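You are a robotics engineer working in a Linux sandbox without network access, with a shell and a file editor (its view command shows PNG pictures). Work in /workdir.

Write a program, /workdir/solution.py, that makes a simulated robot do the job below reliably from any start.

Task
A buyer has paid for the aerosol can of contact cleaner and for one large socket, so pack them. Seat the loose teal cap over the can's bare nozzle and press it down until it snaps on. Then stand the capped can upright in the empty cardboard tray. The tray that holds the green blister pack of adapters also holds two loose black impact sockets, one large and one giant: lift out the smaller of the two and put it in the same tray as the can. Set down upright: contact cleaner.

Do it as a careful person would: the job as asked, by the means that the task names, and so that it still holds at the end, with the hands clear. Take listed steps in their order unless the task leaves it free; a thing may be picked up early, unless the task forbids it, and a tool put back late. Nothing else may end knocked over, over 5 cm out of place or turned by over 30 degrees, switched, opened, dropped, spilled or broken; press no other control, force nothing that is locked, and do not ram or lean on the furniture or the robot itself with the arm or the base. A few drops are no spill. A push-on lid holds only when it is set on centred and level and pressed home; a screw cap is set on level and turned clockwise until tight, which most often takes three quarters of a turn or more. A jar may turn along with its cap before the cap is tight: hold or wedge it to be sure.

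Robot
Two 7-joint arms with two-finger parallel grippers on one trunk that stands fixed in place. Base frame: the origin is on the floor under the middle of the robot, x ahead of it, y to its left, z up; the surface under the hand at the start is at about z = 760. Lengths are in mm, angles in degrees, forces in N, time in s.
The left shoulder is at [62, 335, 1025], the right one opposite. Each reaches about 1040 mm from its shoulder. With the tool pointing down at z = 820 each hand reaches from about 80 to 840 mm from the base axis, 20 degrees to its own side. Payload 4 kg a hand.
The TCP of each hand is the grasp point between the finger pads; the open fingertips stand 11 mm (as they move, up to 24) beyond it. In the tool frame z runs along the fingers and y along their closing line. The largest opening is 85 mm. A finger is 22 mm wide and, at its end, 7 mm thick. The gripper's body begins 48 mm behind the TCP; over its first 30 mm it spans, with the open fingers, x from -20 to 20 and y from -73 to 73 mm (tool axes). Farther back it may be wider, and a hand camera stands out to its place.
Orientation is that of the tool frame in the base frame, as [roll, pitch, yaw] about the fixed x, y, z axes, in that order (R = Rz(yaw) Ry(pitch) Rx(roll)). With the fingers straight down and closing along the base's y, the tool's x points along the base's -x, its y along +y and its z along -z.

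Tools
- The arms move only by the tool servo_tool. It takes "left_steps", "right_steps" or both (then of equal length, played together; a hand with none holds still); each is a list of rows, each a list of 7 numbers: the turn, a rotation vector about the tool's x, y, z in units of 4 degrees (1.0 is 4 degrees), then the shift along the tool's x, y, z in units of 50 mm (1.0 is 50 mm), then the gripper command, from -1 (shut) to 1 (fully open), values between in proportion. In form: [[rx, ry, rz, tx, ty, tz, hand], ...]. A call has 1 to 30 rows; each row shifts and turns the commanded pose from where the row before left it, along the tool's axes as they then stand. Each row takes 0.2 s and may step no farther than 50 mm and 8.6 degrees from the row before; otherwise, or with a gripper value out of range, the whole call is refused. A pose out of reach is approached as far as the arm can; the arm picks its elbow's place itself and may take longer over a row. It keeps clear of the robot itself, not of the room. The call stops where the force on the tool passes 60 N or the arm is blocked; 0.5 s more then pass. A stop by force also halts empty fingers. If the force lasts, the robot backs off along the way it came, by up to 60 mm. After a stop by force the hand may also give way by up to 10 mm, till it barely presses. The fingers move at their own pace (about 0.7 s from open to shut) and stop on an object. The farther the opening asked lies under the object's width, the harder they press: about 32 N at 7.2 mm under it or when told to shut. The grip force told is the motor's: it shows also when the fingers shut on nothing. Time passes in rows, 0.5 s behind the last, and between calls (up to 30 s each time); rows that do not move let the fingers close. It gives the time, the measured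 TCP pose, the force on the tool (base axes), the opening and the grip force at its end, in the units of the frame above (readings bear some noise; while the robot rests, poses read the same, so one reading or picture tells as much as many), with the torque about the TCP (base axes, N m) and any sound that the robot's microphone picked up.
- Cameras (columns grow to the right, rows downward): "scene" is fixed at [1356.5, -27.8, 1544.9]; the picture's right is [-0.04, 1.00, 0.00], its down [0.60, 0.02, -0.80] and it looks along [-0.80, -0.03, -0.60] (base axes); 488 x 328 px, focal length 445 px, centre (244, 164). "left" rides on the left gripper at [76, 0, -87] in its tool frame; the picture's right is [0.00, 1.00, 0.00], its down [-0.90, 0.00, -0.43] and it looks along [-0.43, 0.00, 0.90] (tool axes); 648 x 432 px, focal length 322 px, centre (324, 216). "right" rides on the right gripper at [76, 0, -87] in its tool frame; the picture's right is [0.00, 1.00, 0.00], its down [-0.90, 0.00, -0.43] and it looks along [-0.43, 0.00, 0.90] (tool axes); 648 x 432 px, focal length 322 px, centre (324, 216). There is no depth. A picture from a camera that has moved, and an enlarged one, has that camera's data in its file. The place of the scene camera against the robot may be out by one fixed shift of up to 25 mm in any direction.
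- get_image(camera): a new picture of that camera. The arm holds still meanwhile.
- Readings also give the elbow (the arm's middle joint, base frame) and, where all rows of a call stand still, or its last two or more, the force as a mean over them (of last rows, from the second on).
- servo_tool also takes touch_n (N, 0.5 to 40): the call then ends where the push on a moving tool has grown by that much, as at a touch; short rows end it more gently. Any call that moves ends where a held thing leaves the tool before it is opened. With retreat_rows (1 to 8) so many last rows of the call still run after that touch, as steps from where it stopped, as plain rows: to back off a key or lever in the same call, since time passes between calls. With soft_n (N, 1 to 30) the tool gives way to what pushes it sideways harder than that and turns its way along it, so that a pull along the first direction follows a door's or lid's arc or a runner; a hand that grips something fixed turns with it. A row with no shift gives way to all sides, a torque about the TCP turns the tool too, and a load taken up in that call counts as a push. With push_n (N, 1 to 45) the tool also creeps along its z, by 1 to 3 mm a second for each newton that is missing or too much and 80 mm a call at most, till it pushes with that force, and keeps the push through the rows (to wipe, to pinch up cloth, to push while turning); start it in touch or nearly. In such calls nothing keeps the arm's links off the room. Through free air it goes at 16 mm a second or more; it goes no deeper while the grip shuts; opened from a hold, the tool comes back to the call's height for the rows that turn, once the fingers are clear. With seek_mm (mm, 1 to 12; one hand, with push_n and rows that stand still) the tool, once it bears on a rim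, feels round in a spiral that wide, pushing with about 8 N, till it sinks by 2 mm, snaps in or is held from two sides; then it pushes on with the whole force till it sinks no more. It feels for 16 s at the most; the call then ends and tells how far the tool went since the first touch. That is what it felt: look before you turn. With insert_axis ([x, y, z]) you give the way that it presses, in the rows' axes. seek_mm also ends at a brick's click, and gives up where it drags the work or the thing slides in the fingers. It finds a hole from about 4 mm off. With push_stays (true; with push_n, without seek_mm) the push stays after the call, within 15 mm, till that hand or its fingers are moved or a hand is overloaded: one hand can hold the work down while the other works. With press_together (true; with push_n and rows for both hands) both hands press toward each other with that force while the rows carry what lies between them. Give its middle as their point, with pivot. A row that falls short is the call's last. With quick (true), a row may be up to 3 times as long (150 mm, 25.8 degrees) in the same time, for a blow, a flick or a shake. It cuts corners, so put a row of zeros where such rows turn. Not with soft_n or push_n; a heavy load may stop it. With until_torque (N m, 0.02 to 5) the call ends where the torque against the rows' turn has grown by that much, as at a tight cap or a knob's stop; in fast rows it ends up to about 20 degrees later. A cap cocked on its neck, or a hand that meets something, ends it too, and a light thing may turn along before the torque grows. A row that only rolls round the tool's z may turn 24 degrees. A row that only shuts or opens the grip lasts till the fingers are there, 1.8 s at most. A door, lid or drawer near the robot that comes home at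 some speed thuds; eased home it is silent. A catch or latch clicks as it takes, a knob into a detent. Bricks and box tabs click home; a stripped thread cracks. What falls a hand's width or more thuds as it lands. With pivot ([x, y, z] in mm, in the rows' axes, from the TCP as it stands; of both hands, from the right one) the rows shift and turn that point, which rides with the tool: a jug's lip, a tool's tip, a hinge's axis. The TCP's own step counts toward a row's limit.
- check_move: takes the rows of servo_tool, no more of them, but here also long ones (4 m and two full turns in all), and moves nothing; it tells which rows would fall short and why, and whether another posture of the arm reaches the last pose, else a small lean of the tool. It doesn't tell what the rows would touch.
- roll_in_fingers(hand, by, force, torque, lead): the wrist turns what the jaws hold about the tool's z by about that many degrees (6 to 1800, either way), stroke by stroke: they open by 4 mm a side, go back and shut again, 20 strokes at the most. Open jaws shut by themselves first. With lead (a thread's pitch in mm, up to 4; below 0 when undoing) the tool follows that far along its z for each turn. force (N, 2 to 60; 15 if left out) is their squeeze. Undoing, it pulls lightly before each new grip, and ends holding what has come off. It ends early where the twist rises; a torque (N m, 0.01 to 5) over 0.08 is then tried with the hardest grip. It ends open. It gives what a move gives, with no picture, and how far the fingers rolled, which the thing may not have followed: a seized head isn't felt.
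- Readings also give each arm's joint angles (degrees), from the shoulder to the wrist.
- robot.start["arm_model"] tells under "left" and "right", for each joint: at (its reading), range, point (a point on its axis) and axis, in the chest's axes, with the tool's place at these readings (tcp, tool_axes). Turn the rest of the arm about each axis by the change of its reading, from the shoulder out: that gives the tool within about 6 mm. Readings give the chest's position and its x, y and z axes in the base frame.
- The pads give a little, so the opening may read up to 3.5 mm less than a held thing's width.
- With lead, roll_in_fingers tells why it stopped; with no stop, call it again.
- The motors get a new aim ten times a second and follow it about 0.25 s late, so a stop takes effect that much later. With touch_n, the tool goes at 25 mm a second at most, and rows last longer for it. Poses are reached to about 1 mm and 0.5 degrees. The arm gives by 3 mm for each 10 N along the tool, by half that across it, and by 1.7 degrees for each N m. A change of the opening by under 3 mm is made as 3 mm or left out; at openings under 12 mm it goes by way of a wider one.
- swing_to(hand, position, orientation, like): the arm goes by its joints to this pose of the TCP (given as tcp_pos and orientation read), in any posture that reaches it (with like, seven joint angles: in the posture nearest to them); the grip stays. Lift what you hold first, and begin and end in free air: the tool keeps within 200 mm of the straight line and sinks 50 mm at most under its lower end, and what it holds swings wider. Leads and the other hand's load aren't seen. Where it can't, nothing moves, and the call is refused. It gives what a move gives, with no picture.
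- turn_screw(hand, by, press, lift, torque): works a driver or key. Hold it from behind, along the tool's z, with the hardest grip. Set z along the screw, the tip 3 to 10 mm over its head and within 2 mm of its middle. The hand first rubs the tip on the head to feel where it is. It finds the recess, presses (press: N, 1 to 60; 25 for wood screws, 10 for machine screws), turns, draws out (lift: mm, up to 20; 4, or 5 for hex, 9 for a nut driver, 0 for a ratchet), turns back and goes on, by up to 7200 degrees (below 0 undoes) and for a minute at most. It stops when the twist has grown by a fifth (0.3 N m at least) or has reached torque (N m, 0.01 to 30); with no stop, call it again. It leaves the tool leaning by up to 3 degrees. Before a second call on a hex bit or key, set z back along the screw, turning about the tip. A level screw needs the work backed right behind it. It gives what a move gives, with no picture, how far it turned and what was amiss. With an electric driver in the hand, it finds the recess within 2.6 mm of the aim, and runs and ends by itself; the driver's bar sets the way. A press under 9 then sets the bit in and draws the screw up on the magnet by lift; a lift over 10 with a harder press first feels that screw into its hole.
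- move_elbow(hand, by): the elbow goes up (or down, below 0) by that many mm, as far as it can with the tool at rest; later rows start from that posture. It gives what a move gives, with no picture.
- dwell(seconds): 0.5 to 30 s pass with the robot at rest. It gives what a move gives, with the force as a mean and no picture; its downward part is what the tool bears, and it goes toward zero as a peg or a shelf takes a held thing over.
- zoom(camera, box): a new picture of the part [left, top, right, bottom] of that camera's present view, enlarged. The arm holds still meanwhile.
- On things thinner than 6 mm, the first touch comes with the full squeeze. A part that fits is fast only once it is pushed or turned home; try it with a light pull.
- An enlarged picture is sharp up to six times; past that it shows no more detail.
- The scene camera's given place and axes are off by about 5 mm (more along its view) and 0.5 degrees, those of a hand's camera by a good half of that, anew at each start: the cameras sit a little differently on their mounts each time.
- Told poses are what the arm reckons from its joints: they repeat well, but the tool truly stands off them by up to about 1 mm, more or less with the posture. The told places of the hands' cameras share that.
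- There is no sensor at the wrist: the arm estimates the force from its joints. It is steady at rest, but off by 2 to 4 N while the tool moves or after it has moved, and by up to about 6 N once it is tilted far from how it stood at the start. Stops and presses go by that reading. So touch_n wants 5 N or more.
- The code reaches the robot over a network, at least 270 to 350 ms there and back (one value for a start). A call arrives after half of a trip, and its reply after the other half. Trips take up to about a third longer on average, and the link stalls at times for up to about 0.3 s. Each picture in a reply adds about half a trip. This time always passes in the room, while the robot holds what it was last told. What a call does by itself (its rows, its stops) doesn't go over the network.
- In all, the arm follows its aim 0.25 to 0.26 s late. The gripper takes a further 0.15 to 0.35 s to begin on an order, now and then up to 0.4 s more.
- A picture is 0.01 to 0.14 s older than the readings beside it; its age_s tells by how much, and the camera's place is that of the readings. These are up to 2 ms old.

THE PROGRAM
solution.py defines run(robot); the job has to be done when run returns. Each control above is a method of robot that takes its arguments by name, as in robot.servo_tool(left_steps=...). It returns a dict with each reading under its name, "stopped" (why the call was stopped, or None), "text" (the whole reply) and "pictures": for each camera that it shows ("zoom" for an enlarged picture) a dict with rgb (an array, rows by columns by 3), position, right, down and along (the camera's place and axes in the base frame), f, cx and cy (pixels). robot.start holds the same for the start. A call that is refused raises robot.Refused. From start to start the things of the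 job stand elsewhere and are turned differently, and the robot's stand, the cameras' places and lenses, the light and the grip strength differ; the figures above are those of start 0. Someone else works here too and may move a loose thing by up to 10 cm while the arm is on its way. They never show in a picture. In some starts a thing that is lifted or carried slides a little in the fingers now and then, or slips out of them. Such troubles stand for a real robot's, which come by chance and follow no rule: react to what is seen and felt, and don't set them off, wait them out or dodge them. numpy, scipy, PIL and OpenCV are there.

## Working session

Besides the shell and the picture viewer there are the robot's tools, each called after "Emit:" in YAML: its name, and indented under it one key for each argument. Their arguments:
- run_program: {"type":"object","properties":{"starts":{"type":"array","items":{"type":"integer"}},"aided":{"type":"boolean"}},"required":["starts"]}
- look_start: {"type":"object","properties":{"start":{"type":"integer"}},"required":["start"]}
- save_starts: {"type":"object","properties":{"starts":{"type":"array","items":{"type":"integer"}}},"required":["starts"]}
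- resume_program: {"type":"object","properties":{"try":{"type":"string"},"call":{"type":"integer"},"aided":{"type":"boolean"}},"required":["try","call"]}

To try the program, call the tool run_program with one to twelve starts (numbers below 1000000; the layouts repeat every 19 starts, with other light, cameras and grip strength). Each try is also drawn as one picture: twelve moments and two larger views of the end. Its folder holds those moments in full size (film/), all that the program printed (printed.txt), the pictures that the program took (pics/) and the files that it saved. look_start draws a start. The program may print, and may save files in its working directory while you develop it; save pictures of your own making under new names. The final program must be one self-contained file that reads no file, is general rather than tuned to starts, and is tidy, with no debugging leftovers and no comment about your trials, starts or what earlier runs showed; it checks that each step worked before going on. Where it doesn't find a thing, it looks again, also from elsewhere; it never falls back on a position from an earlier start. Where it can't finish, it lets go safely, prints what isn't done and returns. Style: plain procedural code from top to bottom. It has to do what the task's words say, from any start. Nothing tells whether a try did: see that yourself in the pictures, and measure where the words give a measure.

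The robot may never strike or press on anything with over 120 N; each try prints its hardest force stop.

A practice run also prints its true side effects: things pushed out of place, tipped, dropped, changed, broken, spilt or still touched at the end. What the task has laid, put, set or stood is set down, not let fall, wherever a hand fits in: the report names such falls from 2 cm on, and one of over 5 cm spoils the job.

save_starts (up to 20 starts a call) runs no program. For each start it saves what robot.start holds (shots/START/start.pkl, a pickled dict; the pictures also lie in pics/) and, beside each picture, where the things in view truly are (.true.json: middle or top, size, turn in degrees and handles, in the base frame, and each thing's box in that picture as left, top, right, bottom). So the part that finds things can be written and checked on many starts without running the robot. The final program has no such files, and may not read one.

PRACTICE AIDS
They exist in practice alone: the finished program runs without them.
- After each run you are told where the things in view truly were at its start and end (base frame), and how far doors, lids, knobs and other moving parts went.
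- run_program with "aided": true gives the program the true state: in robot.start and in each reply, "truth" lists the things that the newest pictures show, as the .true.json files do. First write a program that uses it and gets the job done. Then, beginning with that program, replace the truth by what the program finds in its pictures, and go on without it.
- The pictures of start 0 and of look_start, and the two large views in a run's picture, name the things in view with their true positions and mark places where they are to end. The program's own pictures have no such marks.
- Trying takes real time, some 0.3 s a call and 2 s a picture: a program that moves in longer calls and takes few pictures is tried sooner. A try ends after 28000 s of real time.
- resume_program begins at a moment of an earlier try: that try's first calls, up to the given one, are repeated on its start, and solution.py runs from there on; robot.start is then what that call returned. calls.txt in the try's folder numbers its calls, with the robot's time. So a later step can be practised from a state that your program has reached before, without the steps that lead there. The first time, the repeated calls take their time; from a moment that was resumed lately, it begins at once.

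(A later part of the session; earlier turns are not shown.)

```bash
cd /workdir && sed -n 940,1324p solution.py
```

```text
def line_up_cap(offset, can):
    """Brings the held cap level over the nozzle; returns how far its middle is above the TCP."""
    for _ in range(6):
        yaw = heading("right", can)
        rise("right")
        move("right", at_height(can, TRAVEL_HEIGHT + 10) - 62 * unit(yaw), yaw, 0, step=25)
        pic = take("right")
        cap = cap_in_hand(pic, SQUEEZED_CAP_SHAPE, offset)
        valve = find_valve(pic, can)
        if valve is None or apart(valve, can) > 20:
            can = find_bare_can(take("left")) if valve is None else valve
            if can is None:
                break
            continue
        pitch = cap[4] if abs(cap[4]) > 7 else 0.0
        lever = turn(yaw, -pitch) @ turn(yaw).T @ (cap[:3] - tcp("right"))
        move("right", at_height(valve, TABLE + CAN_HEIGHT + 12 + CAP_HEIGHT / 2) - lever, yaw, pitch, step=20)
        can = find_bare_can(take("left"))
        if can is None or apart(can, valve) < 20:
            return lever[2]
    raise Missed("the can isn't where it was seen")


def press_cap_home(above_tcp):
    """Seats the held cap with a light touch, then grips harder and presses.

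    The press is short, since fingertips that slide down past the cap's rim would pull it off again.
    """
    seated = TABLE + SEAT_HEIGHT + CAP_HEIGHT / 2 - above_tcp
    if not feel_down("right", seated - 16, 7) or tcp("right")[2] > seated + 12:
        raise Missed("the cap doesn't sit down on the can")
    state["home"]["right"] = None
    if not state["snapped"]:
        grip("right", 55)
        feel_down("right", tcp("right")[2] - 13, 26, step=2)
    release("right")


def press_with_fingertips(cap):
    """Presses on the middle of a cap that sits on the can. One that then lies right down is home."""
    yaw, tilt = heading("right", cap), least_tilt("right", cap)
    on_top = cap[:3] + [0, 0, CAP["foot"]] - 23 * tool_axes(yaw, tilt)[:, 2]
    grip("right", 14)
    travel("right", on_top + [0, 0, 30], yaw, tilt)
    if feel_down("right", on_top[2] - 20, 30, step=2) and abs(tcp("right")[2] - on_top[2]) < 5:
        state["snapped"] = True
    move("right", on_top + [0, 0, 30])


def cap_the_can():
    """Tells whether the cap has snapped on."""
    cap, pic = sight("right", cap_anywhere, must_find("right", "the cap", cap_anywhere))
    if "cap" not in state["handled"]:
        state["nearest x"] = cap[0]
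        gauge_camera(pic, cap)
    if cap[2] > TABLE + SEAT_HEIGHT:
        press_with_fingertips(cap)
        return state["snapped"]
    can = find_bare_can(take("left"))
    if can is None:
        can = must_find("right", "the can", find_bare_can)
    if cap[4]:
        right_up(CAP, cap_anywhere, cap, can)
        return False
    pick_from_above("right", CAP, cap_on_bench, cap, pic, 0, can)
    press_cap_home(line_up_cap(np.array([0, 0, cap[2] - tcp("right")[2]]), can))
    return state["snapped"]


# ---------------------------------------------------------------- standing the can in the tray

def capped_can(pic, near=None):
    can = cap_on_can(pic)
    return find_fallen_can(pic) if can is None else can


def empty_tray(pic):
    return find_tray(pic, (750, -300), 300, range(-90, 90, 15), 0.93)


def measure_tray():
    """The tray from straight above, where its outline merges with no other tray's."""
    first = state["tray"] is None
    seen_at = near = must_find("right", "the empty tray", empty_tray) if first else state["tray"]
    for _ in range(3):
        pic = look_from("right", near[:3] - 80 * unit(heading("right", near)))
        yaws = np.arange(-90, 90, 15) if first else near[3] + np.arange(-30, 31, 15)
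        tray = find_tray(pic, near, 132, yaws, 0.9 if first else 0.7)
        if tray is None:
            break
        if apart(tray, near) < 25:
            state["tray"] = tray
            return tray
        near = tray
    if first:
        state["false sightings"].append(seen_at)
        raise Missed("the tray isn't where it was seen")
    return state["tray"]


def tray_now():
    """The tray as last measured, unless the watching left hand sees that it has been moved."""
    pic, last = take("left"), state["tray"]
    _, support = fit_outline(pic, "card", TRAY_SHAPE, last, [0, 1, 3], (8, 6))
    if support < 0.55:
        tray = find_tray(pic, last, 132, last[3] + np.array([-15, 0, 15]), 0.55, max(0.55, support + 0.2))
        if tray is not None and apart(tray, last) > 20 and abs(tray[3] - last[3]) < 35:
            state["tray"] = tray
    return state["tray"]


def place_for_can(tray):
    """The middle of the tray's half that lies away from the right shoulder."""
    along = unit(tray[3])
    return tray[:3] + 55 * np.sign(along @ (tray[:3] - SHOULDER["right"])) * along


def side_yaw(place):
    """A yaw for holding the can from the side that leaves the wrist room to draw back."""
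    ahead = heading("right", place)
    for yaw in ahead + np.arange(0, 95, 5):
        drawn_back = at_height(place, TABLE + 90) - 80 * tool_axes(yaw, SIDE_TILT)[:, 2]
        if wrist_reach("right", drawn_back, yaw, SIDE_TILT) > 310:
            break
    return yaw


def pick_up_can(can):
    """Grips the capped can round its body; returns the cap's offset from the TCP."""
    yaw = side_yaw(can)
    position = at_height(can, can[2] - 63) - 3 * unit(yaw)
    ready = position - 80 * tool_axes(yaw, SIDE_TILT)[:, 2]
    swing("right", at_height(ready, SWING_HEIGHT), yaw, SIDE_TILT)
    move("right", ready)
    found = find_close_cap(take("right"), CAP_AND_BAND_SHAPE, np.r_[can[:3], yaw, 0])
    if found is None or np.any(np.abs(turn(yaw).T @ (found - can)[:3]) > [15, 7, 15]):
        raise Missed("the can isn't where it was seen")
    move("right", position, step=20)
    close_on("right", CAN)
    return turn(yaw).T @ (can[:3] - tcp("right"))


def carry_can(offset):
    """Takes the can just over the rim to its place in short stages, watching how it hangs, and sets it down.

    Tells whether the grip held all the way. A can that slides in the fingers is set down early, to be
    gripped afresh; its foot may have dragged, so the hand first goes back a little the way it came.
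    """
    cap = cap_in_hand(take("right"), CAP_AND_BAND_SHAPE, offset)
    bias = cap[:3] - tcp("right") - turn(attitude("right")[0]) @ offset
    tray, here, landed = tray_now(), tcp("right"), False
    for stage in range(40):
        before, here, (yaw, tilt) = here, tcp("right"), attitude("right")
        lever = cap[:3] - bias - here
        depth, slid = CAN["foot"] - lever[2], offset[2] - lever[2] > 25
        aim = at_height(place_for_can(tray) - lever, TRAY_RIM + 15 + depth)
        way, outside = apart(aim, here), outside_tray(tray, here)
        if landed:
            if here[2] - depth > TRAY_FLOOR + 20:
                raise Missed("the can came down on something")
            release("right")
            return not slid
        if slid and (here[2] - depth < TRAY_RIM - 8 or not -CAN_RADIUS - 15 < outside < CAN_RADIUS + 10):
            move("right", here + at_height(before - here, 0) * 18 / max(apart(before, here), 45))
            lower("right", (TRAY_FLOOR if outside < 0 else TABLE) + depth)
            landed = True
        elif stage > 0 and way < 12:
            lower("right", TRAY_FLOOR + depth)
            landed = True
        elif here[2] < aim[2] - 6:
            move("right", at_height(here, aim[2]), step=20)
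        else:
            share = min(1, max(45, outside - CAN_RADIUS - 15) / way)
            upright = SIDE_TILT if abs(cap[4]) < 7 and abs(tilt - SIDE_TILT) < 3 else tilt + cap[4]
            move("right", at_height(here + share * (aim - here), aim[2]),
                 yaw + share * (side_yaw(aim) - yaw), np.clip(upright, 40, 85), step=30)
            tray = tray_now()
        cap = cap_in_hand(take("right"), CAP_AND_BAND_SHAPE, offset)
    raise Missed("the can doesn't get to the tray")


def pack_the_can():
    """Tells whether the can has been set down upright at its place in the tray."""
    measure_tray()
    can, _ = sight("right", capped_can, must_find("right", "the capped can", capped_can))
    if can[4]:
        right_up(CAN, capped_can, can)
        return False
    if not carry_can(pick_up_can(can)):
        raise Missed("the can slid in the fingers")
    place = at_height(tcp("right"), can[2])
    withdraw("right")
    state["can"], _ = overhead("right", cap_on_can, place)
    return apart(state["can"], place_for_can(measure_tray())) < 40


# ---------------------------------------------------------------- fetching the socket

def socket_by_pack(pic, near=None):
    near, reach = (find_pack(pic), 240) if near is None else (near, 110)
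    if near is None:
        return None
    socket = find_socket(pic, near, reach, "card", TRAY_FLOOR)
    if socket is None and "socket" in state["handled"]:
        return find_fallen_socket(pic, disc_around(near, reach, 6, TRAY_FLOOR + 30), "card")
    return socket


def socket_passed_over(pic, near=None):
    """The socket on the bench on the right hand's side, in the can's tray or perched on its rim."""
    near, reach = (np.array([560, -330]), 420) if near is None else (near, 110)
    tray, can = state["tray"], state["can"]
    socket = find_socket(pic, near, reach, "bench", TABLE)
    if socket is not None:
        return socket
    for ground, floor, least, most in (("card", TRAY_FLOOR, -np.inf, 0), ("bench", TRAY_RIM, -30, 10)):
        socket = find_socket(pic, tray, 210, ground, floor)
        if socket is not None and least < outside_tray(tray, socket) < most and apart(socket, can) > 50:
            return socket
    on_bench, in_tray = disc_around(near, reach, 6, TABLE + 30), disc_around(tray, 190, 6, TRAY_FLOOR + 30)
    socket = find_fallen_socket(pic, on_bench[outside_tray(tray, on_bench) > 0], "bench")
    if socket is not None:
        return socket
    return find_fallen_socket(pic, in_tray[(outside_tray(tray, in_tray) < 0) & (apart(in_tray, can) > 55)], "card")


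def free_if_hemmed_in(hand, socket, pic, ground):
    """Where the fingers can't get round the socket, their shut tips draw it out to where there is room."""
    if len(blocked_yaws(socket)) < 2:
        return
    state["blocked"].clear()
    spots = disc_around(socket, 45, 5, socket[2])
    way = spots[room_on(pic, ground, spots, placed(SOCKET_SHAPE * 1.25, socket)).argmax()] - socket[:3]
    yaw = heading(hand, socket) + wrap(4 * (socket[3] - heading(hand, socket))) / 4
    tilt = least_tilt(hand, socket, 45)
    on_top = socket[:3] + [0, 0, SOCKET["foot"]] - 24 * tool_axes(yaw, tilt)[:, 2]
    grip(hand, 0)
    travel(hand, at_height(on_top, TRAVEL_HEIGHT), yaw, tilt)
    move(hand, on_top + [0, 0, 20])
    feel_down(hand, on_top[2] - 15, 8)
    feel_to(hand, tcp(hand) + way, 20)
    rise(hand)
    raise Missed("the socket was hemmed in")


def handover_spot():
    """Bare bench that both hands reach, as far from its edge as may be."""
    pic = look_from("right", LOOKOUTS["right"][0])
    spots = lattice(state["nearest x"] + np.arange(-15, 400, 5), np.arange(-400, 100, 5), [TABLE])
    spots = spots[apart(spots, SHOULDER["left"]) < 735]
    room = room_on(pic, "bench", spots)
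    best = np.argmax(np.minimum(room, 65) + 0.15 * spots[:, 0])
    if room[best] < 45:
        raise Stuck("there is no bare bench to pass the socket over")
    return spots[best]


def socket_to_bench():
    """The left hand lifts the socket out and sets it down where the right one can take it."""
    if state["spot"] is None:
        state["spot"] = handover_spot()
    travel("right", *PARK_POSE)
    socket, pic = sight("left", socket_by_pack, must_find("left", "the large socket", socket_by_pack))
    state["lifted out"] = False
    free_if_hemmed_in("left", socket, pic, "brown")
    pick_from_above("left", SOCKET, socket_by_pack, socket, pic, 10)
    hold = tcp("left")[2] - TRAY_FLOOR
    move("left", at_height(tcp("left"), CLUTTER_TOP + 35 + hold), step=25)
    check_held("left")
    state["lifted out"] = True
    move("left", at_height(state["spot"], CLUTTER_TOP - 12 + hold), heading("left", state["spot"]), 10)
    check_held("left")
    set_down("left", TABLE + hold)
    withdraw("left")


def place_for_socket(tray, can, hold, tilt):
    """The TCP's place in the tray, near the robot, that keeps the gripper well clear of the can."""
    spots = placed(lattice(np.arange(-80, 81, 20), np.arange(-40, 41, 20), [0]), tray)
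    spots[:, 2] = TRAY_FLOOR + hold

    def merit(spot):
        yaw = heading("right", spot)
        room = min(room_beside_can(can, spot, yaw, tilt), apart(spot, can) - 63, 35)
        too_far = max(wrist_reach("right", spot + [0, 0, 70], yaw, tilt) - WRIST_REACH, 0)
        return room - 5 * too_far - 0.05 * apart(spot, SHOULDER["right"]) - 0.02 * apart(spot, tray)

    return max(spots, key=merit)


def socket_to_tray(socket):
    """Tells whether the right hand has set the socket down in the tray."""
    if outside_tray(tray_now(), socket) < 0:
        measure_tray()
    socket, pic = sight("right", socket_passed_over, socket)
    within = outside_tray(state["tray"], socket) < 0 and socket[2] < TRAY_RIM
    free_if_hemmed_in("right", socket, pic, "card" if within else "bench")
    if socket[4] and state["rightings left"]:
        state["rightings left"] -= 1
        right_up(SOCKET, socket_passed_over, socket, state["can"])
        return False
    aim = place_for_socket(state["tray"], state["can"], 43, 25)
    tilt = max(least_tilt("right", aim), least_tilt("right", socket, 30))
    pick_from_above("right", SOCKET, socket_passed_over, socket, pic, tilt, state["can"])
    aim = place_for_socket(tray_now(), state["can"], tcp("right")[2] - socket[2] + SOCKET["foot"], tilt)
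    carry("right", aim, heading("right", aim), 20 if within else TRAY_RIM + 18 - TRAY_FLOOR, state["can"])
    withdraw("right")
    socket, _ = overhead("right", socket_passed_over, at_height(aim, TRAY_FLOOR + SOCKET["foot"]))
    return not (socket[4] and state["rightings left"]) and outside_tray(state["tray"], socket) < -25


def pack_the_socket():
    """Once it is out of its tray, the socket is sought on the right hand's side first."""
    if state["lifted out"]:
        travel("left", *WATCH_POSE)
        socket = search("right", socket_passed_over)
        if socket is not None:
            return socket_to_tray(socket)
    socket_to_bench()
    return False


def check_the_tray():
    """A last look from above that the capped can still stands in the tray; if not, it is packed again."""
    state["done"].discard(pack_the_can)
    can, _ = sight("right", cap_on_can, state["can"])
    if outside_tray(measure_tray(), can) > -25:
        return False
    state["done"].add(pack_the_can)
    return True


# ---------------------------------------------------------------- the job

STEPS = {cap_the_can: "snap the cap on", pack_the_can: "stand the can in the tray",
         pack_the_socket: "put the socket in the tray", check_the_tray: "check the tray"}


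def steps_left():
    """A cap that has come loose is pressed home again, whatever else has been done."""
    return [step for step in STEPS if not (state["snapped"] if step is cap_the_can else step in state["done"])]


def begin(robot):
    state.update({"robot": robot, "reading": robot.start, "cast": {}, "mount known": set(),
                  "mount": {"left": np.zeros(3), "right": np.zeros(3)}, "grip": {"left": OPEN, "right": OPEN},
                  "home": {"left": None, "right": None}, "handled": set(), "blocked": [], "false sightings": [],
                  "vain searches": 0, "snapped": False, "nearest x": None, "tray": None, "can": None,
                  "spot": None, "lifted out": False, "laid": None, "rightings left": 14, "done": set()})


def work(mishaps):
    """Tries the first open step again and again, each time with clear hands and from a fresh look."""
    for _ in range(TRIES):
        try:
            let_go("left")
            let_go("right")
            if not steps_left():
                return
            step = steps_left()[0]
            if step():
                state["done"].add(step)
        except mishaps as mishap:
            print("Trying again:", mishap)
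    raise Stuck("it didn't work in %d tries" % TRIES)


def run(robot):
    begin(robot)
    mishaps = (Missed, robot.Refused, ValueError, cv2.error)
    try:
        swing("right", at_height(LOOKOUTS["right"][0], LOOKOUT_HEIGHT), 0, LOOK_TILT)
        swing("left", *WATCH_POSE)
        take("left")
        work(mishaps)
        print("Done: the capped can and the large socket stand in the tray.")
    except (Stuck, *mishaps) as trouble:
        for hand in SHOULDER:
            try:
                let_go(hand)
            except mishaps:
                print("The %s hand couldn't be cleared." % hand)
        print("Stopped: %s. Not done: %s." % (trouble, "; ".join(STEPS[step] for step in steps_left())))
```

```bash
cd /workdir && cp solution.py final_v2.py && rm -rf src_v6 && cp -r src src_v6 && md5sum solution.py
```

```text
4414880c443ab70549cd8e03140c579f  solution.py
```

Emit:
run_program:
  starts: [1043,1044,1045,1046,1047,1048,1049,1050,1051,1052,1053,1054]
  aided: false

```text
start 1043: the program ran to its end; ended at 237 s after 134 calls; force stops 0; side effects: none; picture: runs/040_start1043/film.png
truly, at the start (base frame, mm): contact cleaner can middle [485.0, -230.0, 841.0], turned -159.0 degrees; sold tray top [800.0, -360.0, 764.0], turned -90.0 degrees; large impact socket middle [637.0, 225.0, 792.0], turned -52.0 degrees; sliding t-bar middle [604.0, 134.0, 838.0], turned 175.0 degrees; sliding head middle [617.0, 133.0, 838.0], slid to 0.0 (shut -171.0, open 197.0); impact socket middle [570.0, 5.0, 796.0], turned -4.0 degrees; socket middle [537.0, 80.0, 796.0], turned -86.0 degrees; impact socket middle [480.0, -14.0, 794.0], turned -34.0 degrees; impact socket middle [597.0, 66.0, 795.0], turned -17.0 degrees; socket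 middle [468.0, 61.0, 794.0], turned -21.0 degrees; drive adapter middle [687.0, 101.0, 827.0], turned -6.0 degrees; impact socket middle [663.0, -26.0, 794.0], turned -57.0 degrees; heavy socket tray middle [601.0, 18.0, 790.0], turned -90.0 degrees; impact socket middle [648.0, 86.0, 790.0], turned -59.0 degrees; impact socket middle [687.0, 36.0, 794.0], turned -26.0 degrees; lid middle [510.0, -350.0, 783.0], turned -90.0 degrees
truly, at the end (base frame, mm): contact cleaner can middle [857.0, -361.0, 844.0], turned 140.0 degrees; sold tray top [800.0, -360.0, 764.0], turned -90.0 degrees; large impact socket middle [724.0, -401.0, 792.0], turned -123.0 degrees; lid middle [857.0, -361.0, 916.0], turned -108.0 degrees; sliding head middle [617.0, 133.0, 838.0], slid to 0.0 (shut -171.0, open 197.0); sliding t-bar middle [604.0, 134.0, 838.0], turned 175.0 degrees; drive adapter middle [687.0, 101.0, 827.0], turned -6.0 degrees; impact socket middle [597.0, 66.0, 795.0], turned -17.0 degrees; socket middle [537.0, 80.0, 796.0], turned -86.0 degrees; impact socket middle [648.0, 86.0, 790.0], turned -59.0 degrees; sold tray middle [800.0, -360.0, 787.0], turned -90.0 degrees; impact socket middle [570.0, 5.0, 796.0], turned -4.0 degrees; drive adapter middle [726.0, 113.0, 810.0], turned -77.0 degrees; impact socket middle [687.0, 36.0, 794.0], turned -26.0 degrees; extension bar middle [644.0, 122.0, 774.0], turned 178.0 degrees; socket middle [468.0, 61.0, 794.0], turned -21.0 degrees
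truly, parts that move: sliding head slides from -171 (shut) to 197 (open) mm: 0 at the start, 0 to 0 on the way, 0 at the end
Done: the capped can and the large socket stand in the tray.

start 1044: the program ran to its end; ended at 281 s after 156 calls; force stops 0; side effects: none; picture: runs/040_start1044/film.png
truly, at the start (base frame, mm): contact cleaner can middle [616.0, -212.0, 841.0], turned 135.0 degrees; sold tray top [850.0, -360.0, 764.0], turned -90.0 degrees; large impact socket middle [687.0, 225.0, 792.0], turned -52.0 degrees; lid middle [560.0, -350.0, 783.0], turned -90.0 degrees; socket middle [518.0, 61.0, 794.0], turned -21.0 degrees; impact socket middle [530.0, -14.0, 794.0], turned -34.0 degrees; socket middle [587.0, 80.0, 796.0], turned -86.0 degrees; sliding t-bar middle [654.0, 134.0, 838.0], turned 175.0 degrees; sliding head middle [667.0, 133.0, 838.0], slid to 0.0 (shut -171.0, open 197.0); impact socket middle [620.0, 5.0, 796.0], turned -4.0 degrees; impact socket middle [647.0, 66.0, 795.0], turned -17.0 degrees; heavy socket tray middle [651.0, 19.0, 790.0], turned -90.0 degrees; drive adapter middle [737.0, 101.0, 827.0], turned -6.0 degrees; impact socket middle [698.0, 86.0, 790.0], turned -59.0 degrees; impact socket middle [713.0, -26.0, 794.0], turned -57.0 degrees; giant impact socket middle [611.0, 264.0, 806.0], turned -122.0 degrees
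truly, at the end (base frame, mm): contact cleaner can middle [898.0, -357.0, 844.0], turned 98.0 degrees; sold tray top [850.0, -360.0, 764.0], turned -90.0 degrees; large impact socket middle [772.0, -400.0, 792.0], turned -134.0 degrees; lid middle [898.0, -357.0, 916.0], turned -37.0 degrees; sliding t-bar middle [654.0, 134.0, 838.0], turned 175.0 degrees; sliding head middle [667.0, 133.0, 838.0], slid to 0.0 (shut -171.0, open 197.0); drive adapter middle [737.0, 101.0, 827.0], turned -6.0 degrees; socket middle [587.0, 80.0, 796.0], turned -86.0 degrees; impact socket middle [647.0, 66.0, 795.0], turned -17.0 degrees; sold tray middle [850.0, -360.0, 787.0], turned -90.0 degrees; socket middle [518.0, 61.0, 794.0], turned -21.0 degrees; impact socket middle [620.0, 5.0, 796.0], turned -4.0 degrees; impact socket middle [698.0, 86.0, 790.0], turned -59.0 degrees; impact socket middle [530.0, -14.0, 794.0], turned -34.0 degrees; giant impact socket middle [611.0, 264.0, 806.0], turned -122.0 degrees; impact socket middle [737.0, 36.0, 794.0], turned -26.0 degrees
truly, parts that move: sliding head slides from -171 (shut) to 197 (open) mm: 0 at the start, 0 to 0 on the way, 0 at the end
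Trying again: the held thing slipped out
Trying again: the fingers came down on something
Done: the capped can and the large socket stand in the tray.

start 1045: the program ran to its end; ended at 239 s after 128 calls; force stops 0; side effects: none; picture: runs/040_start1045/film.png
truly, at the start (base frame, mm): contact cleaner can middle [451.0, -196.0, 841.0], turned 96.0 degrees; sold tray top [800.0, -310.0, 764.0], turned -90.0 degrees; large impact socket middle [637.0, 275.0, 792.0], turned -52.0 degrees; impact socket middle [480.0, 36.0, 794.0], turned -34.0 degrees; socket middle [468.0, 111.0, 794.0], turned -21.0 degrees; socket middle [537.0, 130.0, 796.0], turned -86.0 degrees; impact socket middle [570.0, 55.0, 796.0], turned -4.0 degrees; sliding t-bar middle [604.0, 184.0, 838.0], turned 175.0 degrees; sliding head middle [617.0, 183.0, 838.0], slid to 0.0 (shut -171.0, open 197.0); impact socket middle [597.0, 116.0, 795.0], turned -17.0 degrees; heavy socket tray middle [601.0, 68.0, 790.0], turned -90.0 degrees; drive adapter middle [687.0, 151.0, 827.0], turned -6.0 degrees; impact socket middle [663.0, 24.0, 794.0], turned -57.0 degrees; impact socket middle [648.0, 136.0, 790.0], turned -59.0 degrees; lid middle [510.0, -300.0, 783.0], turned -90.0 degrees; impact socket middle [687.0, 86.0, 794.0], turned -26.0 degrees
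truly, at the end (base frame, mm): contact cleaner can middle [845.0, -308.0, 844.0], turned 30.0 degrees; sold tray top [800.0, -310.0, 764.0], turned -90.0 degrees; large impact socket middle [721.0, -271.0, 792.0], turned 93.0 degrees; lid middle [845.0, -308.0, 916.0], turned -125.0 degrees; sliding head middle [617.0, 183.0, 838.0], slid to 0.0 (shut -171.0, open 197.0); sliding t-bar middle [604.0, 184.0, 838.0], turned 175.0 degrees; drive adapter middle [687.0, 151.0, 827.0], turned -6.0 degrees; impact socket middle [597.0, 116.0, 795.0], turned -17.0 degrees; impact socket middle [570.0, 55.0, 796.0], turned -4.0 degrees; socket middle [537.0, 130.0, 796.0], turned -86.0 degrees; impact socket middle [648.0, 136.0, 790.0], turned -59.0 degrees; impact socket middle [687.0, 86.0, 794.0], turned -26.0 degrees; sold tray middle [800.0, -310.0, 787.0], turned -90.0 degrees; impact socket middle [663.0, 24.0, 794.0], turned -57.0 degrees; drive adapter middle [726.0, 163.0, 810.0], turned -77.0 degrees; heavy socket tray middle [601.0, 68.0, 790.0], turned -90.0 degrees
truly, parts that move: sliding head slides from -171 (shut) to 197 (open) mm: 0 at the start, 0 to 0 on the way, 0 at the end
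Done: the capped can and the large socket stand in the tray.

start 1046: the program ran to its end; ended at 298 s after 165 calls; force stops 0; side effects: none; picture: runs/040_start1046/film.png
truly, at the start (base frame, mm): contact cleaner can middle [457.0, -213.0, 841.0], turned -17.0 degrees; sold tray top [750.0, -310.0, 764.0], turned -90.0 degrees; large impact socket middle [587.0, 275.0, 792.0], turned -52.0 degrees; lid middle [460.0, -300.0, 783.0], turned -90.0 degrees; impact socket middle [430.0, 36.0, 794.0], turned -34.0 degrees; impact socket middle [520.0, 55.0, 796.0], turned -4.0 degrees; sliding t-bar middle [554.0, 184.0, 838.0], turned 175.0 degrees; socket middle [418.0, 111.0, 794.0], turned -21.0 degrees; sliding head middle [567.0, 183.0, 838.0], slid to 0.0 (shut -171.0, open 197.0); socket middle [487.0, 130.0, 796.0], turned -86.0 degrees; impact socket middle [547.0, 116.0, 795.0], turned -17.0 degrees; impact socket middle [613.0, 24.0, 794.0], turned -57.0 degrees; drive adapter middle [637.0, 151.0, 827.0], turned -6.0 degrees; heavy socket tray middle [551.0, 68.0, 790.0], turned -90.0 degrees; impact socket middle [637.0, 86.0, 794.0], turned -26.0 degrees; impact socket middle [598.0, 136.0, 790.0], turned -59.0 degrees
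truly, at the end (base frame, mm): contact cleaner can middle [796.0, -309.0, 844.0], turned -80.0 degrees; sold tray top [750.0, -310.0, 764.0], turned -90.0 degrees; large impact socket middle [670.0, -269.0, 792.0], turned -103.0 degrees; lid middle [796.0, -309.0, 916.0], turned 178.0 degrees; sliding head middle [567.0, 183.0, 838.0], slid to 0.0 (shut -171.0, open 197.0); sliding t-bar middle [554.0, 184.0, 838.0], turned 175.0 degrees; drive adapter middle [637.0, 151.0, 827.0], turned -6.0 degrees; impact socket middle [547.0, 116.0, 795.0], turned -17.0 degrees; impact socket middle [637.0, 86.0, 794.0], turned -26.0 degrees; drive adapter middle [676.0, 163.0, 810.0], turned -77.0 degrees; impact socket middle [598.0, 136.0, 790.0], turned -59.0 degrees; impact socket middle [613.0, 24.0, 794.0], turned -57.0 degrees; impact socket middle [520.0, 55.0, 796.0], turned -4.0 degrees; sold tray middle [750.0, -310.0, 787.0], turned -90.0 degrees; impact socket middle [679.0, 124.0, 789.0], turned -77.0 degrees; socket middle [487.0, 130.0, 796.0], turned -86.0 degrees
truly, parts that move: sliding head slides from -171 (shut) to 197 (open) mm: 0 at the start, 0 to 0 on the way, 0 at the end
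Trying again: the fingers came down on something
Trying again: the fingers came down on something
Trying again: the socket was hemmed in
Done: the capped can and the large socket stand in the tray.

start 1047: the program ran to its end; ended at 313 s after 166 calls; force stops 0; side effects: none; picture: runs/040_start1047/film.png
truly, at the start (base frame, mm): contact cleaner can middle [499.0, -78.0, 841.0], turned 40.0 degrees; sold tray top [800.0, -260.0, 764.0], turned -90.0 degrees; large impact socket middle [637.0, 325.0, 792.0], turned -52.0 degrees; socket middle [468.0, 161.0, 794.0], turned -21.0 degrees; impact socket middle [480.0, 86.0, 794.0], turned -34.0 degrees; socket middle [537.0, 180.0, 796.0], turned -86.0 degrees; sliding t-bar middle [604.0, 234.0, 838.0], turned 175.0 degrees; impact socket middle [570.0, 105.0, 796.0], turned -4.0 degrees; sliding head middle [617.0, 233.0, 838.0], slid to 0.0 (shut -171.0, open 197.0); impact socket middle [597.0, 166.0, 795.0], turned -17.0 degrees; heavy socket tray middle [601.0, 118.0, 790.0], turned -90.0 degrees; lid middle [510.0, -250.0, 783.0], turned -90.0 degrees; drive adapter middle [687.0, 201.0, 827.0], turned -6.0 degrees; impact socket middle [648.0, 186.0, 790.0], turned -59.0 degrees; impact socket middle [663.0, 74.0, 794.0], turned -57.0 degrees; giant impact socket middle [561.0, 364.0, 806.0], turned -122.0 degrees
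truly, at the end (base frame, mm): contact cleaner can middle [856.0, -261.0, 844.0], turned -22.0 degrees; sold tray top [800.0, -260.0, 764.0], turned -90.0 degrees; large impact socket middle [721.0, -221.0, 792.0], turned 100.0 degrees; lid middle [856.0, -261.0, 916.0], turned -133.0 degrees; sliding head middle [617.0, 233.0, 838.0], slid to 0.0 (shut -171.0, open 197.0); sliding t-bar middle [604.0, 234.0, 838.0], turned 175.0 degrees; drive adapter middle [687.0, 201.0, 827.0], turned -6.0 degrees; impact socket middle [570.0, 105.0, 796.0], turned -4.0 degrees; impact socket middle [597.0, 166.0, 795.0], turned -17.0 degrees; impact socket middle [663.0, 74.0, 794.0], turned -57.0 degrees; socket middle [537.0, 180.0, 796.0], turned -86.0 degrees; impact socket middle [687.0, 136.0, 794.0], turned -26.0 degrees; sold tray middle [800.0, -260.0, 787.0], turned -90.0 degrees; impact socket middle [648.0, 186.0, 790.0], turned -59.0 degrees; impact socket middle [480.0, 86.0, 794.0], turned -34.0 degrees; heavy socket tray middle [601.0, 118.0, 790.0], turned -90.0 degrees
truly, parts that move: sliding head slides from -171 (shut) to 197 (open) mm: 0 at the start, 0 to 0 on the way, 0 at the end
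Trying again: the held thing slipped out
Trying again: the held thing slipped out
Done: the capped can and the large socket stand in the tray.

start 1048: the program ran to its end; ended at 248 s after 133 calls; force stops 0; side effects: none; picture: runs/040_start1048/film.png
truly, at the start (base frame, mm): contact cleaner can middle [465.0, -119.0, 841.0], turned -89.0 degrees; sold tray top [750.0, -260.0, 764.0], turned -90.0 degrees; large impact socket middle [587.0, 325.0, 792.0], turned -52.0 degrees; lid middle [460.0, -250.0, 783.0], turned -90.0 degrees; impact socket middle [430.0, 86.0, 794.0], turned -34.0 degrees; socket middle [418.0, 161.0, 794.0], turned -21.0 degrees; sliding t-bar middle [554.0, 234.0, 838.0], turned 175.0 degrees; impact socket middle [520.0, 105.0, 796.0], turned -4.0 degrees; socket middle [487.0, 180.0, 796.0], turned -86.0 degrees; sliding head middle [567.0, 233.0, 838.0], slid to 0.0 (shut -171.0, open 197.0); impact socket middle [547.0, 166.0, 795.0], turned -17.0 degrees; drive adapter middle [637.0, 201.0, 827.0], turned -6.0 degrees; heavy socket tray middle [551.0, 119.0, 790.0], turned -90.0 degrees; impact socket middle [613.0, 74.0, 794.0], turned -57.0 degrees; impact socket middle [598.0, 186.0, 790.0], turned -59.0 degrees; impact socket middle [637.0, 136.0, 794.0], turned -26.0 degrees
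truly, at the end (base frame, mm): contact cleaner can middle [806.0, -258.0, 844.0], turned -162.0 degrees; sold tray top [750.0, -260.0, 764.0], turned -90.0 degrees; large impact socket middle [671.0, -221.0, 792.0], turned 85.0 degrees; lid middle [806.0, -258.0, 916.0], turned -166.0 degrees; drive adapter middle [637.0, 201.0, 827.0], turned -6.0 degrees; sliding head middle [567.0, 233.0, 838.0], slid to 0.0 (shut -171.0, open 197.0); sliding t-bar middle [554.0, 234.0, 838.0], turned 175.0 degrees; impact socket middle [613.0, 74.0, 794.0], turned -57.0 degrees; impact socket middle [637.0, 136.0, 794.0], turned -26.0 degrees; impact socket middle [520.0, 105.0, 796.0], turned -4.0 degrees; impact socket middle [547.0, 166.0, 795.0], turned -17.0 degrees; sold tray middle [750.0, -260.0, 787.0], turned -90.0 degrees; impact socket middle [598.0, 186.0, 790.0], turned -59.0 degrees; drive adapter middle [676.0, 213.0, 810.0], turned -77.0 degrees; impact socket middle [699.0, 63.0, 794.0], turned -71.0 degrees; impact socket middle [707.0, 130.0, 791.0], turned -55.0 degrees
truly, parts that move: sliding head slides from -171 (shut) to 197 (open) mm: 0 at the start, 0 to 0 on the way, 0 at the end
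Done: the capped can and the large socket stand in the tray.

start 1049: the program ran to its end; ended at 296 s after 165 calls; force stops 0; side effects: none; picture: runs/040_start1049/film.png
truly, at the start (base frame, mm): contact cleaner can middle [524.0, -252.0, 841.0], turned -136.0 degrees; sold tray top [850.0, -360.0, 764.0], turned -90.0 degrees; large impact socket middle [687.0, 225.0, 792.0], turned -52.0 degrees; sliding t-bar middle [654.0, 134.0, 838.0], turned 175.0 degrees; sliding head middle [667.0, 133.0, 838.0], slid to 0.0 (shut -171.0, open 197.0); socket middle [518.0, 61.0, 794.0], turned -21.0 degrees; socket middle [587.0, 80.0, 796.0], turned -86.0 degrees; impact socket middle [530.0, -14.0, 794.0], turned -34.0 degrees; impact socket middle [620.0, 5.0, 796.0], turned -4.0 degrees; impact socket middle [647.0, 66.0, 795.0], turned -17.0 degrees; drive adapter middle [737.0, 101.0, 827.0], turned -6.0 degrees; heavy socket tray middle [651.0, 19.0, 790.0], turned -90.0 degrees; impact socket middle [698.0, 86.0, 790.0], turned -59.0 degrees; impact socket middle [713.0, -26.0, 794.0], turned -57.0 degrees; impact socket middle [737.0, 36.0, 794.0], turned -26.0 degrees; giant impact socket middle [611.0, 264.0, 806.0], turned -122.0 degrees
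truly, at the end (base frame, mm): contact cleaner can middle [896.0, -360.0, 844.0], turned 166.0 degrees; sold tray top [850.0, -360.0, 764.0], turned -90.0 degrees; large impact socket middle [772.0, -400.0, 792.0], turned -51.0 degrees; lid middle [896.0, -360.0, 916.0], turned -113.0 degrees; sliding t-bar middle [654.0, 134.0, 838.0], turned 175.0 degrees; sliding head middle [667.0, 133.0, 838.0], slid to 0.0 (shut -171.0, open 197.0); drive adapter middle [737.0, 101.0, 827.0], turned -6.0 degrees; socket middle [587.0, 80.0, 796.0], turned -86.0 degrees; impact socket middle [647.0, 66.0, 795.0], turned -17.0 degrees; sold tray middle [850.0, -360.0, 787.0], turned -90.0 degrees; socket middle [518.0, 61.0, 794.0], turned -21.0 degrees; impact socket middle [620.0, 5.0, 796.0], turned -4.0 degrees; impact socket middle [698.0, 86.0, 790.0], turned -59.0 degrees; giant impact socket middle [611.0, 264.0, 806.0], turned -122.0 degrees; impact socket middle [530.0, -14.0, 794.0], turned -34.0 degrees; impact socket middle [737.0, 36.0, 794.0], turned -26.0 degrees
truly, parts that move: sliding head slides from -171 (shut) to 197 (open) mm: 0 at the start, 0 to 0 on the way, 0 at the end
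Trying again: the can slid in the fingers
Trying again: the socket isn't where it was seen
Done: the capped can and the large socket stand in the tray.

start 1050: the program ran to its end; ended at 258 s after 141 calls; force stops 0; side effects: none; picture: runs/040_start1050/film.png
truly, at the start (base frame, mm): contact cleaner can middle [569.0, -147.0, 841.0], turned -19.0 degrees; sold tray top [800.0, -310.0, 764.0], turned -90.0 degrees; large impact socket middle [637.0, 275.0, 792.0], turned -52.0 degrees; socket middle [468.0, 111.0, 794.0], turned -21.0 degrees; lid middle [510.0, -300.0, 783.0], turned -90.0 degrees; impact socket middle [480.0, 36.0, 794.0], turned -34.0 degrees; socket middle [537.0, 130.0, 796.0], turned -86.0 degrees; impact socket middle [570.0, 55.0, 796.0], turned -4.0 degrees; sliding t-bar middle [604.0, 184.0, 838.0], turned 175.0 degrees; sliding head middle [617.0, 183.0, 838.0], slid to 0.0 (shut -171.0, open 197.0); impact socket middle [597.0, 116.0, 795.0], turned -17.0 degrees; heavy socket tray middle [601.0, 69.0, 790.0], turned -90.0 degrees; drive adapter middle [687.0, 151.0, 827.0], turned -6.0 degrees; impact socket middle [648.0, 136.0, 790.0], turned -59.0 degrees
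truly, at the end (base frame, mm): contact cleaner can middle [845.0, -306.0, 844.0], turned -71.0 degrees; sold tray top [800.0, -310.0, 764.0], turned -90.0 degrees; large impact socket middle [720.0, -350.0, 792.0], turned 164.0 degrees; lid middle [845.0, -306.0, 916.0], turned -127.0 degrees; sliding head middle [617.0, 183.0, 838.0], slid to 0.0 (shut -171.0, open 197.0); sliding t-bar middle [604.0, 184.0, 838.0], turned 175.0 degrees; drive adapter middle [687.0, 151.0, 827.0], turned -6.0 degrees; impact socket middle [597.0, 116.0, 795.0], turned -17.0 degrees; impact socket middle [570.0, 55.0, 796.0], turned -4.0 degrees; socket middle [537.0, 130.0, 796.0], turned -86.0 degrees; impact socket middle [648.0, 136.0, 790.0], turned -59.0 degrees; sold tray middle [800.0, -310.0, 787.0], turned -90.0 degrees; impact socket middle [687.0, 86.0, 794.0], turned -26.0 degrees; impact socket middle [663.0, 24.0, 794.0], turned -57.0 degrees; drive adapter middle [726.0, 163.0, 810.0], turned -77.0 degrees; heavy socket tray middle [601.0, 69.0, 790.0], turned -90.0 degrees
truly, parts that move: sliding head slides from -171 (shut) to 197 (open) mm: 0 at the start, 0 to 0 on the way, 0 at the end
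Trying again: the socket isn't where it was seen
Done: the capped can and the large socket stand in the tray.

start 1051: the program ran to its end; ended at 232 s after 127 calls; force stops 0; side effects: none; picture: runs/040_start1051/film.png
truly, at the start (base frame, mm): contact cleaner can middle [653.0, -411.0, 841.0], turned 176.0 degrees; sold tray top [877.0, -383.0, 764.0], turned -87.0 degrees; large impact socket middle [637.0, 225.0, 792.0], turned -52.0 degrees; sliding t-bar middle [604.0, 134.0, 838.0], turned 175.0 degrees; sliding head middle [617.0, 133.0, 838.0], slid to 0.0 (shut -171.0, open 197.0); impact socket middle [570.0, 5.0, 796.0], turned -4.0 degrees; socket middle [537.0, 80.0, 796.0], turned -86.0 degrees; impact socket middle [597.0, 66.0, 795.0], turned -17.0 degrees; socket middle [468.0, 61.0, 794.0], turned -21.0 degrees; impact socket middle [480.0, -14.0, 794.0], turned -34.0 degrees; drive adapter middle [687.0, 101.0, 827.0], turned -6.0 degrees; impact socket middle [648.0, 86.0, 790.0], turned -59.0 degrees; heavy socket tray middle [601.0, 19.0, 790.0], turned -90.0 degrees; impact socket middle [663.0, -26.0, 794.0], turned -57.0 degrees; impact socket middle [687.0, 36.0, 794.0], turned -26.0 degrees; extension bar middle [644.0, 122.0, 774.0], turned 178.0 degrees
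truly, at the end (base frame, mm): contact cleaner can middle [921.0, -381.0, 844.0], turned 152.0 degrees; sold tray top [877.0, -383.0, 764.0], turned -87.0 degrees; large impact socket middle [798.0, -426.0, 792.0], turned -102.0 degrees; lid middle [921.0, -381.0, 916.0], turned -121.0 degrees; sliding head middle [617.0, 133.0, 838.0], slid to 0.0 (shut -171.0, open 197.0); sliding t-bar middle [604.0, 134.0, 838.0], turned 175.0 degrees; drive adapter middle [687.0, 101.0, 827.0], turned -6.0 degrees; impact socket middle [597.0, 66.0, 795.0], turned -17.0 degrees; socket middle [537.0, 80.0, 796.0], turned -86.0 degrees; impact socket middle [648.0, 86.0, 790.0], turned -59.0 degrees; sold tray middle [877.0, -383.0, 787.0], turned -87.0 degrees; impact socket middle [570.0, 5.0, 796.0], turned -4.0 degrees; drive adapter middle [726.0, 113.0, 810.0], turned -77.0 degrees; impact socket middle [687.0, 36.0, 794.0], turned -26.0 degrees; extension bar middle [644.0, 122.0, 774.0], turned 178.0 degrees; socket middle [468.0, 61.0, 794.0], turned -21.0 degrees
truly, parts that move: sliding head slides from -171 (shut) to 197 (open) mm: 0 at the start, 0 to 0 on the way, 0 at the end
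Done: the capped can and the large socket stand in the tray.

start 1052: the program ran to its end; ended at 254 s after 131 calls; force stops 0; side effects: none; picture: runs/040_start1052/film.png
truly, at the start (base frame, mm): contact cleaner can middle [571.0, -400.0, 841.0], turned 74.0 degrees; sold tray top [850.0, -310.0, 764.0], turned -90.0 degrees; large impact socket middle [687.0, 275.0, 792.0], turned -52.0 degrees; lid middle [560.0, -300.0, 783.0], turned -90.0 degrees; impact socket middle [530.0, 36.0, 794.0], turned -34.0 degrees; socket middle [518.0, 111.0, 794.0], turned -21.0 degrees; socket middle [587.0, 130.0, 796.0], turned -86.0 degrees; impact socket middle [620.0, 55.0, 796.0], turned -4.0 degrees; sliding t-bar middle [654.0, 184.0, 838.0], turned 175.0 degrees; sliding head middle [667.0, 183.0, 838.0], slid to 0.0 (shut -171.0, open 197.0); impact socket middle [647.0, 116.0, 795.0], turned -17.0 degrees; flat screwdriver middle [845.0, -610.0, 776.0], turned 0.0 degrees; heavy socket tray middle [651.0, 68.0, 790.0], turned -90.0 degrees; drive adapter middle [737.0, 151.0, 827.0], turned -6.0 degrees; extension bar middle [835.0, -570.0, 771.0], turned 0.0 degrees; impact socket middle [713.0, 24.0, 794.0], turned -57.0 degrees
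truly, at the end (base frame, mm): contact cleaner can middle [905.0, -315.0, 844.0], turned 47.0 degrees; sold tray top [850.0, -310.0, 764.0], turned -90.0 degrees; large impact socket middle [772.0, -272.0, 792.0], turned 80.0 degrees; lid middle [905.0, -315.0, 916.0], turned -87.0 degrees; sliding t-bar middle [654.0, 184.0, 838.0], turned 175.0 degrees; sliding head middle [667.0, 183.0, 838.0], slid to 0.0 (shut -171.0, open 197.0); socket middle [587.0, 130.0, 796.0], turned -86.0 degrees; drive adapter middle [737.0, 151.0, 827.0], turned -6.0 degrees; impact socket middle [647.0, 116.0, 795.0], turned -17.0 degrees; impact socket middle [620.0, 55.0, 796.0], turned -4.0 degrees; socket middle [518.0, 111.0, 794.0], turned -21.0 degrees; sold tray middle [850.0, -310.0, 787.0], turned -90.0 degrees; impact socket middle [530.0, 36.0, 794.0], turned -34.0 degrees; impact socket middle [698.0, 136.0, 790.0], turned -59.0 degrees; heavy socket tray middle [651.0, 68.0, 790.0], turned -90.0 degrees; impact socket middle [737.0, 86.0, 794.0], turned -26.0 degrees
truly, parts that move: sliding head slides from -171 (shut) to 197 (open) mm: 0 at the start, 0 to 0 on the way, 0 at the end
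Done: the capped can and the large socket stand in the tray.

start 1053: the program ran to its end; ended at 226 s after 129 calls; force stops 0; side effects: none; picture: runs/040_start1053/film.png
truly, at the start (base frame, mm): contact cleaner can middle [529.0, -243.0, 841.0], turned 87.0 degrees; sold tray top [750.0, -360.0, 764.0], turned -90.0 degrees; large impact socket middle [587.0, 225.0, 792.0], turned -52.0 degrees; lid middle [460.0, -350.0, 783.0], turned -90.0 degrees; impact socket middle [430.0, -14.0, 794.0], turned -34.0 degrees; impact socket middle [520.0, 5.0, 796.0], turned -4.0 degrees; sliding t-bar middle [554.0, 134.0, 838.0], turned 175.0 degrees; sliding head middle [567.0, 133.0, 838.0], slid to 0.0 (shut -171.0, open 197.0); socket middle [418.0, 61.0, 794.0], turned -21.0 degrees; socket middle [487.0, 80.0, 796.0], turned -86.0 degrees; impact socket middle [547.0, 66.0, 795.0], turned -17.0 degrees; impact socket middle [613.0, -26.0, 794.0], turned -57.0 degrees; drive adapter middle [637.0, 101.0, 827.0], turned -6.0 degrees; heavy socket tray middle [551.0, 18.0, 790.0], turned -90.0 degrees; impact socket middle [598.0, 86.0, 790.0], turned -59.0 degrees; impact socket middle [637.0, 36.0, 794.0], turned -26.0 degrees
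truly, at the end (base frame, mm): contact cleaner can middle [806.0, -363.0, 844.0], turned 29.0 degrees; sold tray top [750.0, -360.0, 764.0], turned -90.0 degrees; large impact socket middle [672.0, -403.0, 792.0], turned -111.0 degrees; lid middle [806.0, -363.0, 916.0], turned -143.0 degrees; sliding head middle [567.0, 133.0, 838.0], slid to 0.0 (shut -171.0, open 197.0); sliding t-bar middle [554.0, 134.0, 838.0], turned 175.0 degrees; drive adapter middle [637.0, 101.0, 827.0], turned -6.0 degrees; drive adapter middle [676.0, 113.0, 810.0], turned -77.0 degrees; impact socket middle [598.0, 86.0, 790.0], turned -59.0 degrees; impact socket middle [547.0, 66.0, 795.0], turned -17.0 degrees; impact socket middle [637.0, 36.0, 794.0], turned -26.0 degrees; sold tray middle [750.0, -360.0, 787.0], turned -90.0 degrees; flat screwdriver middle [867.0, 185.0, 873.0], turned 3.0 degrees; impact socket middle [679.0, 74.0, 789.0], turned -77.0 degrees; socket middle [487.0, 80.0, 796.0], turned -86.0 degrees; extension bar middle [594.0, 122.0, 774.0], turned 178.0 degrees
truly, parts that move: sliding head slides from -171 (shut) to 197 (open) mm: 0 at the start, 0 to 0 on the way, 0 at the end
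Done: the capped can and the large socket stand in the tray.

start 1054: the program ran to its end; ended at 242 s after 131 calls; force stops 0; side effects: none; picture: runs/040_start1054/film.png
truly, at the start (base frame, mm): contact cleaner can middle [527.0, -155.0, 841.0], turned 84.0 degrees; sold tray top [800.0, -260.0, 764.0], turned -90.0 degrees; large impact socket middle [637.0, 325.0, 792.0], turned -52.0 degrees; lid middle [510.0, -250.0, 783.0], turned -90.0 degrees; impact socket middle [480.0, 86.0, 794.0], turned -34.0 degrees; socket middle [468.0, 161.0, 794.0], turned -21.0 degrees; socket middle [537.0, 180.0, 796.0], turned -86.0 degrees; impact socket middle [570.0, 105.0, 796.0], turned -4.0 degrees; sliding t-bar middle [604.0, 234.0, 838.0], turned 175.0 degrees; sliding head middle [617.0, 233.0, 838.0], slid to 0.0 (shut -171.0, open 197.0); impact socket middle [597.0, 166.0, 795.0], turned -17.0 degrees; heavy socket tray middle [601.0, 118.0, 790.0], turned -90.0 degrees
truly, at the end (base frame, mm): contact cleaner can middle [843.0, -259.0, 844.0], turned 31.0 degrees; sold tray top [803.0, -262.0, 764.0], turned -90.0 degrees; large impact socket middle [723.0, -221.0, 792.0], turned 100.0 degrees; lid middle [843.0, -259.0, 916.0], turned -64.0 degrees; sliding head middle [617.0, 233.0, 838.0], slid to 0.0 (shut -171.0, open 197.0); sliding t-bar middle [604.0, 234.0, 838.0], turned 175.0 degrees; drive adapter middle [687.0, 201.0, 827.0], turned -6.0 degrees; impact socket middle [570.0, 105.0, 796.0], turned -4.0 degrees; impact socket middle [597.0, 166.0, 795.0], turned -17.0 degrees; impact socket middle [663.0, 74.0, 794.0], turned -57.0 degrees; socket middle [537.0, 180.0, 796.0], turned -86.0 degrees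; impact socket middle [687.0, 136.0, 794.0], turned -26.0 degrees; sold tray middle [803.0, -262.0, 787.0], turned -90.0 degrees; impact socket middle [648.0, 186.0, 790.0], turned -59.0 degrees; impact socket middle [480.0, 86.0, 794.0], turned -34.0 degrees; heavy socket tray middle [601.0, 118.0, 790.0], turned -90.0 degrees
truly, parts that move: sliding head slides from -171 (shut) to 197 (open) mm: 0 at the start, 0 to 0 on the way, 0 at the end
Done: the capped can and the large socket stand in the tray.
```

View /workdir/runs/040_start1047/film.png

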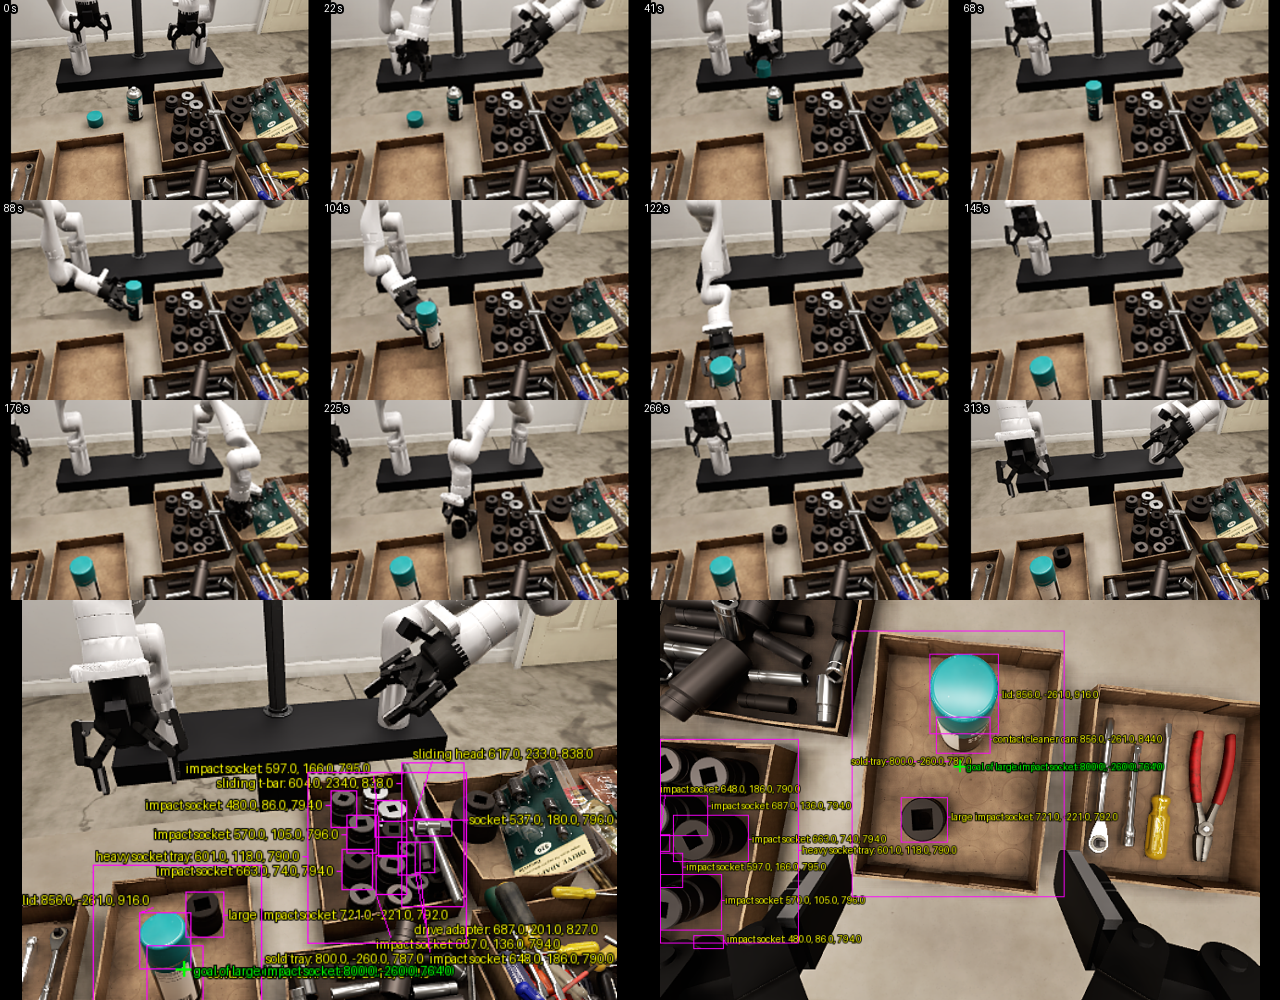

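```bash
cd /workdir && md5sum solution.py && ls runs/040_start1047 && cat dev/ev.sh && head -5 runs/040_start1047/calls.txt | cut -c1-300 && for s in 1044 1046 1047 1049 1050; do echo == $s; grep -n -i -E "left the tool|thud|pop|snap|slip" runs/040_start$s/calls.txt | cut -c1-260; done
```

```text
4414880c443ab70549cd8e03140c579f  solution.py
calls.txt
film
film.png
pics
printed.txt
solution.py
#!/bin/bash
# events of runs: prints, stops and sounds
for d in "$@"; do echo "== $d"; grep -n "PRINT\|left the tool\|thud\|blocked\|Traceback\|passed\|^mount" $d/log.txt | sed -e 's/\.0\b//g' -e 's/, / /g' -e 's/J \[[^]]*\]//' -e 's/; the commanded pose is now the//' -e 's/  */ /g' | cut -c1-170; done
1 8.5 s swing_to
2 12.3 s swing_to
3 12.6 s get_image
4 14.1 s servo_tool
5 14.4 s get_image
== 1044
== 1046
== 1047
== 1049
== 1050
```

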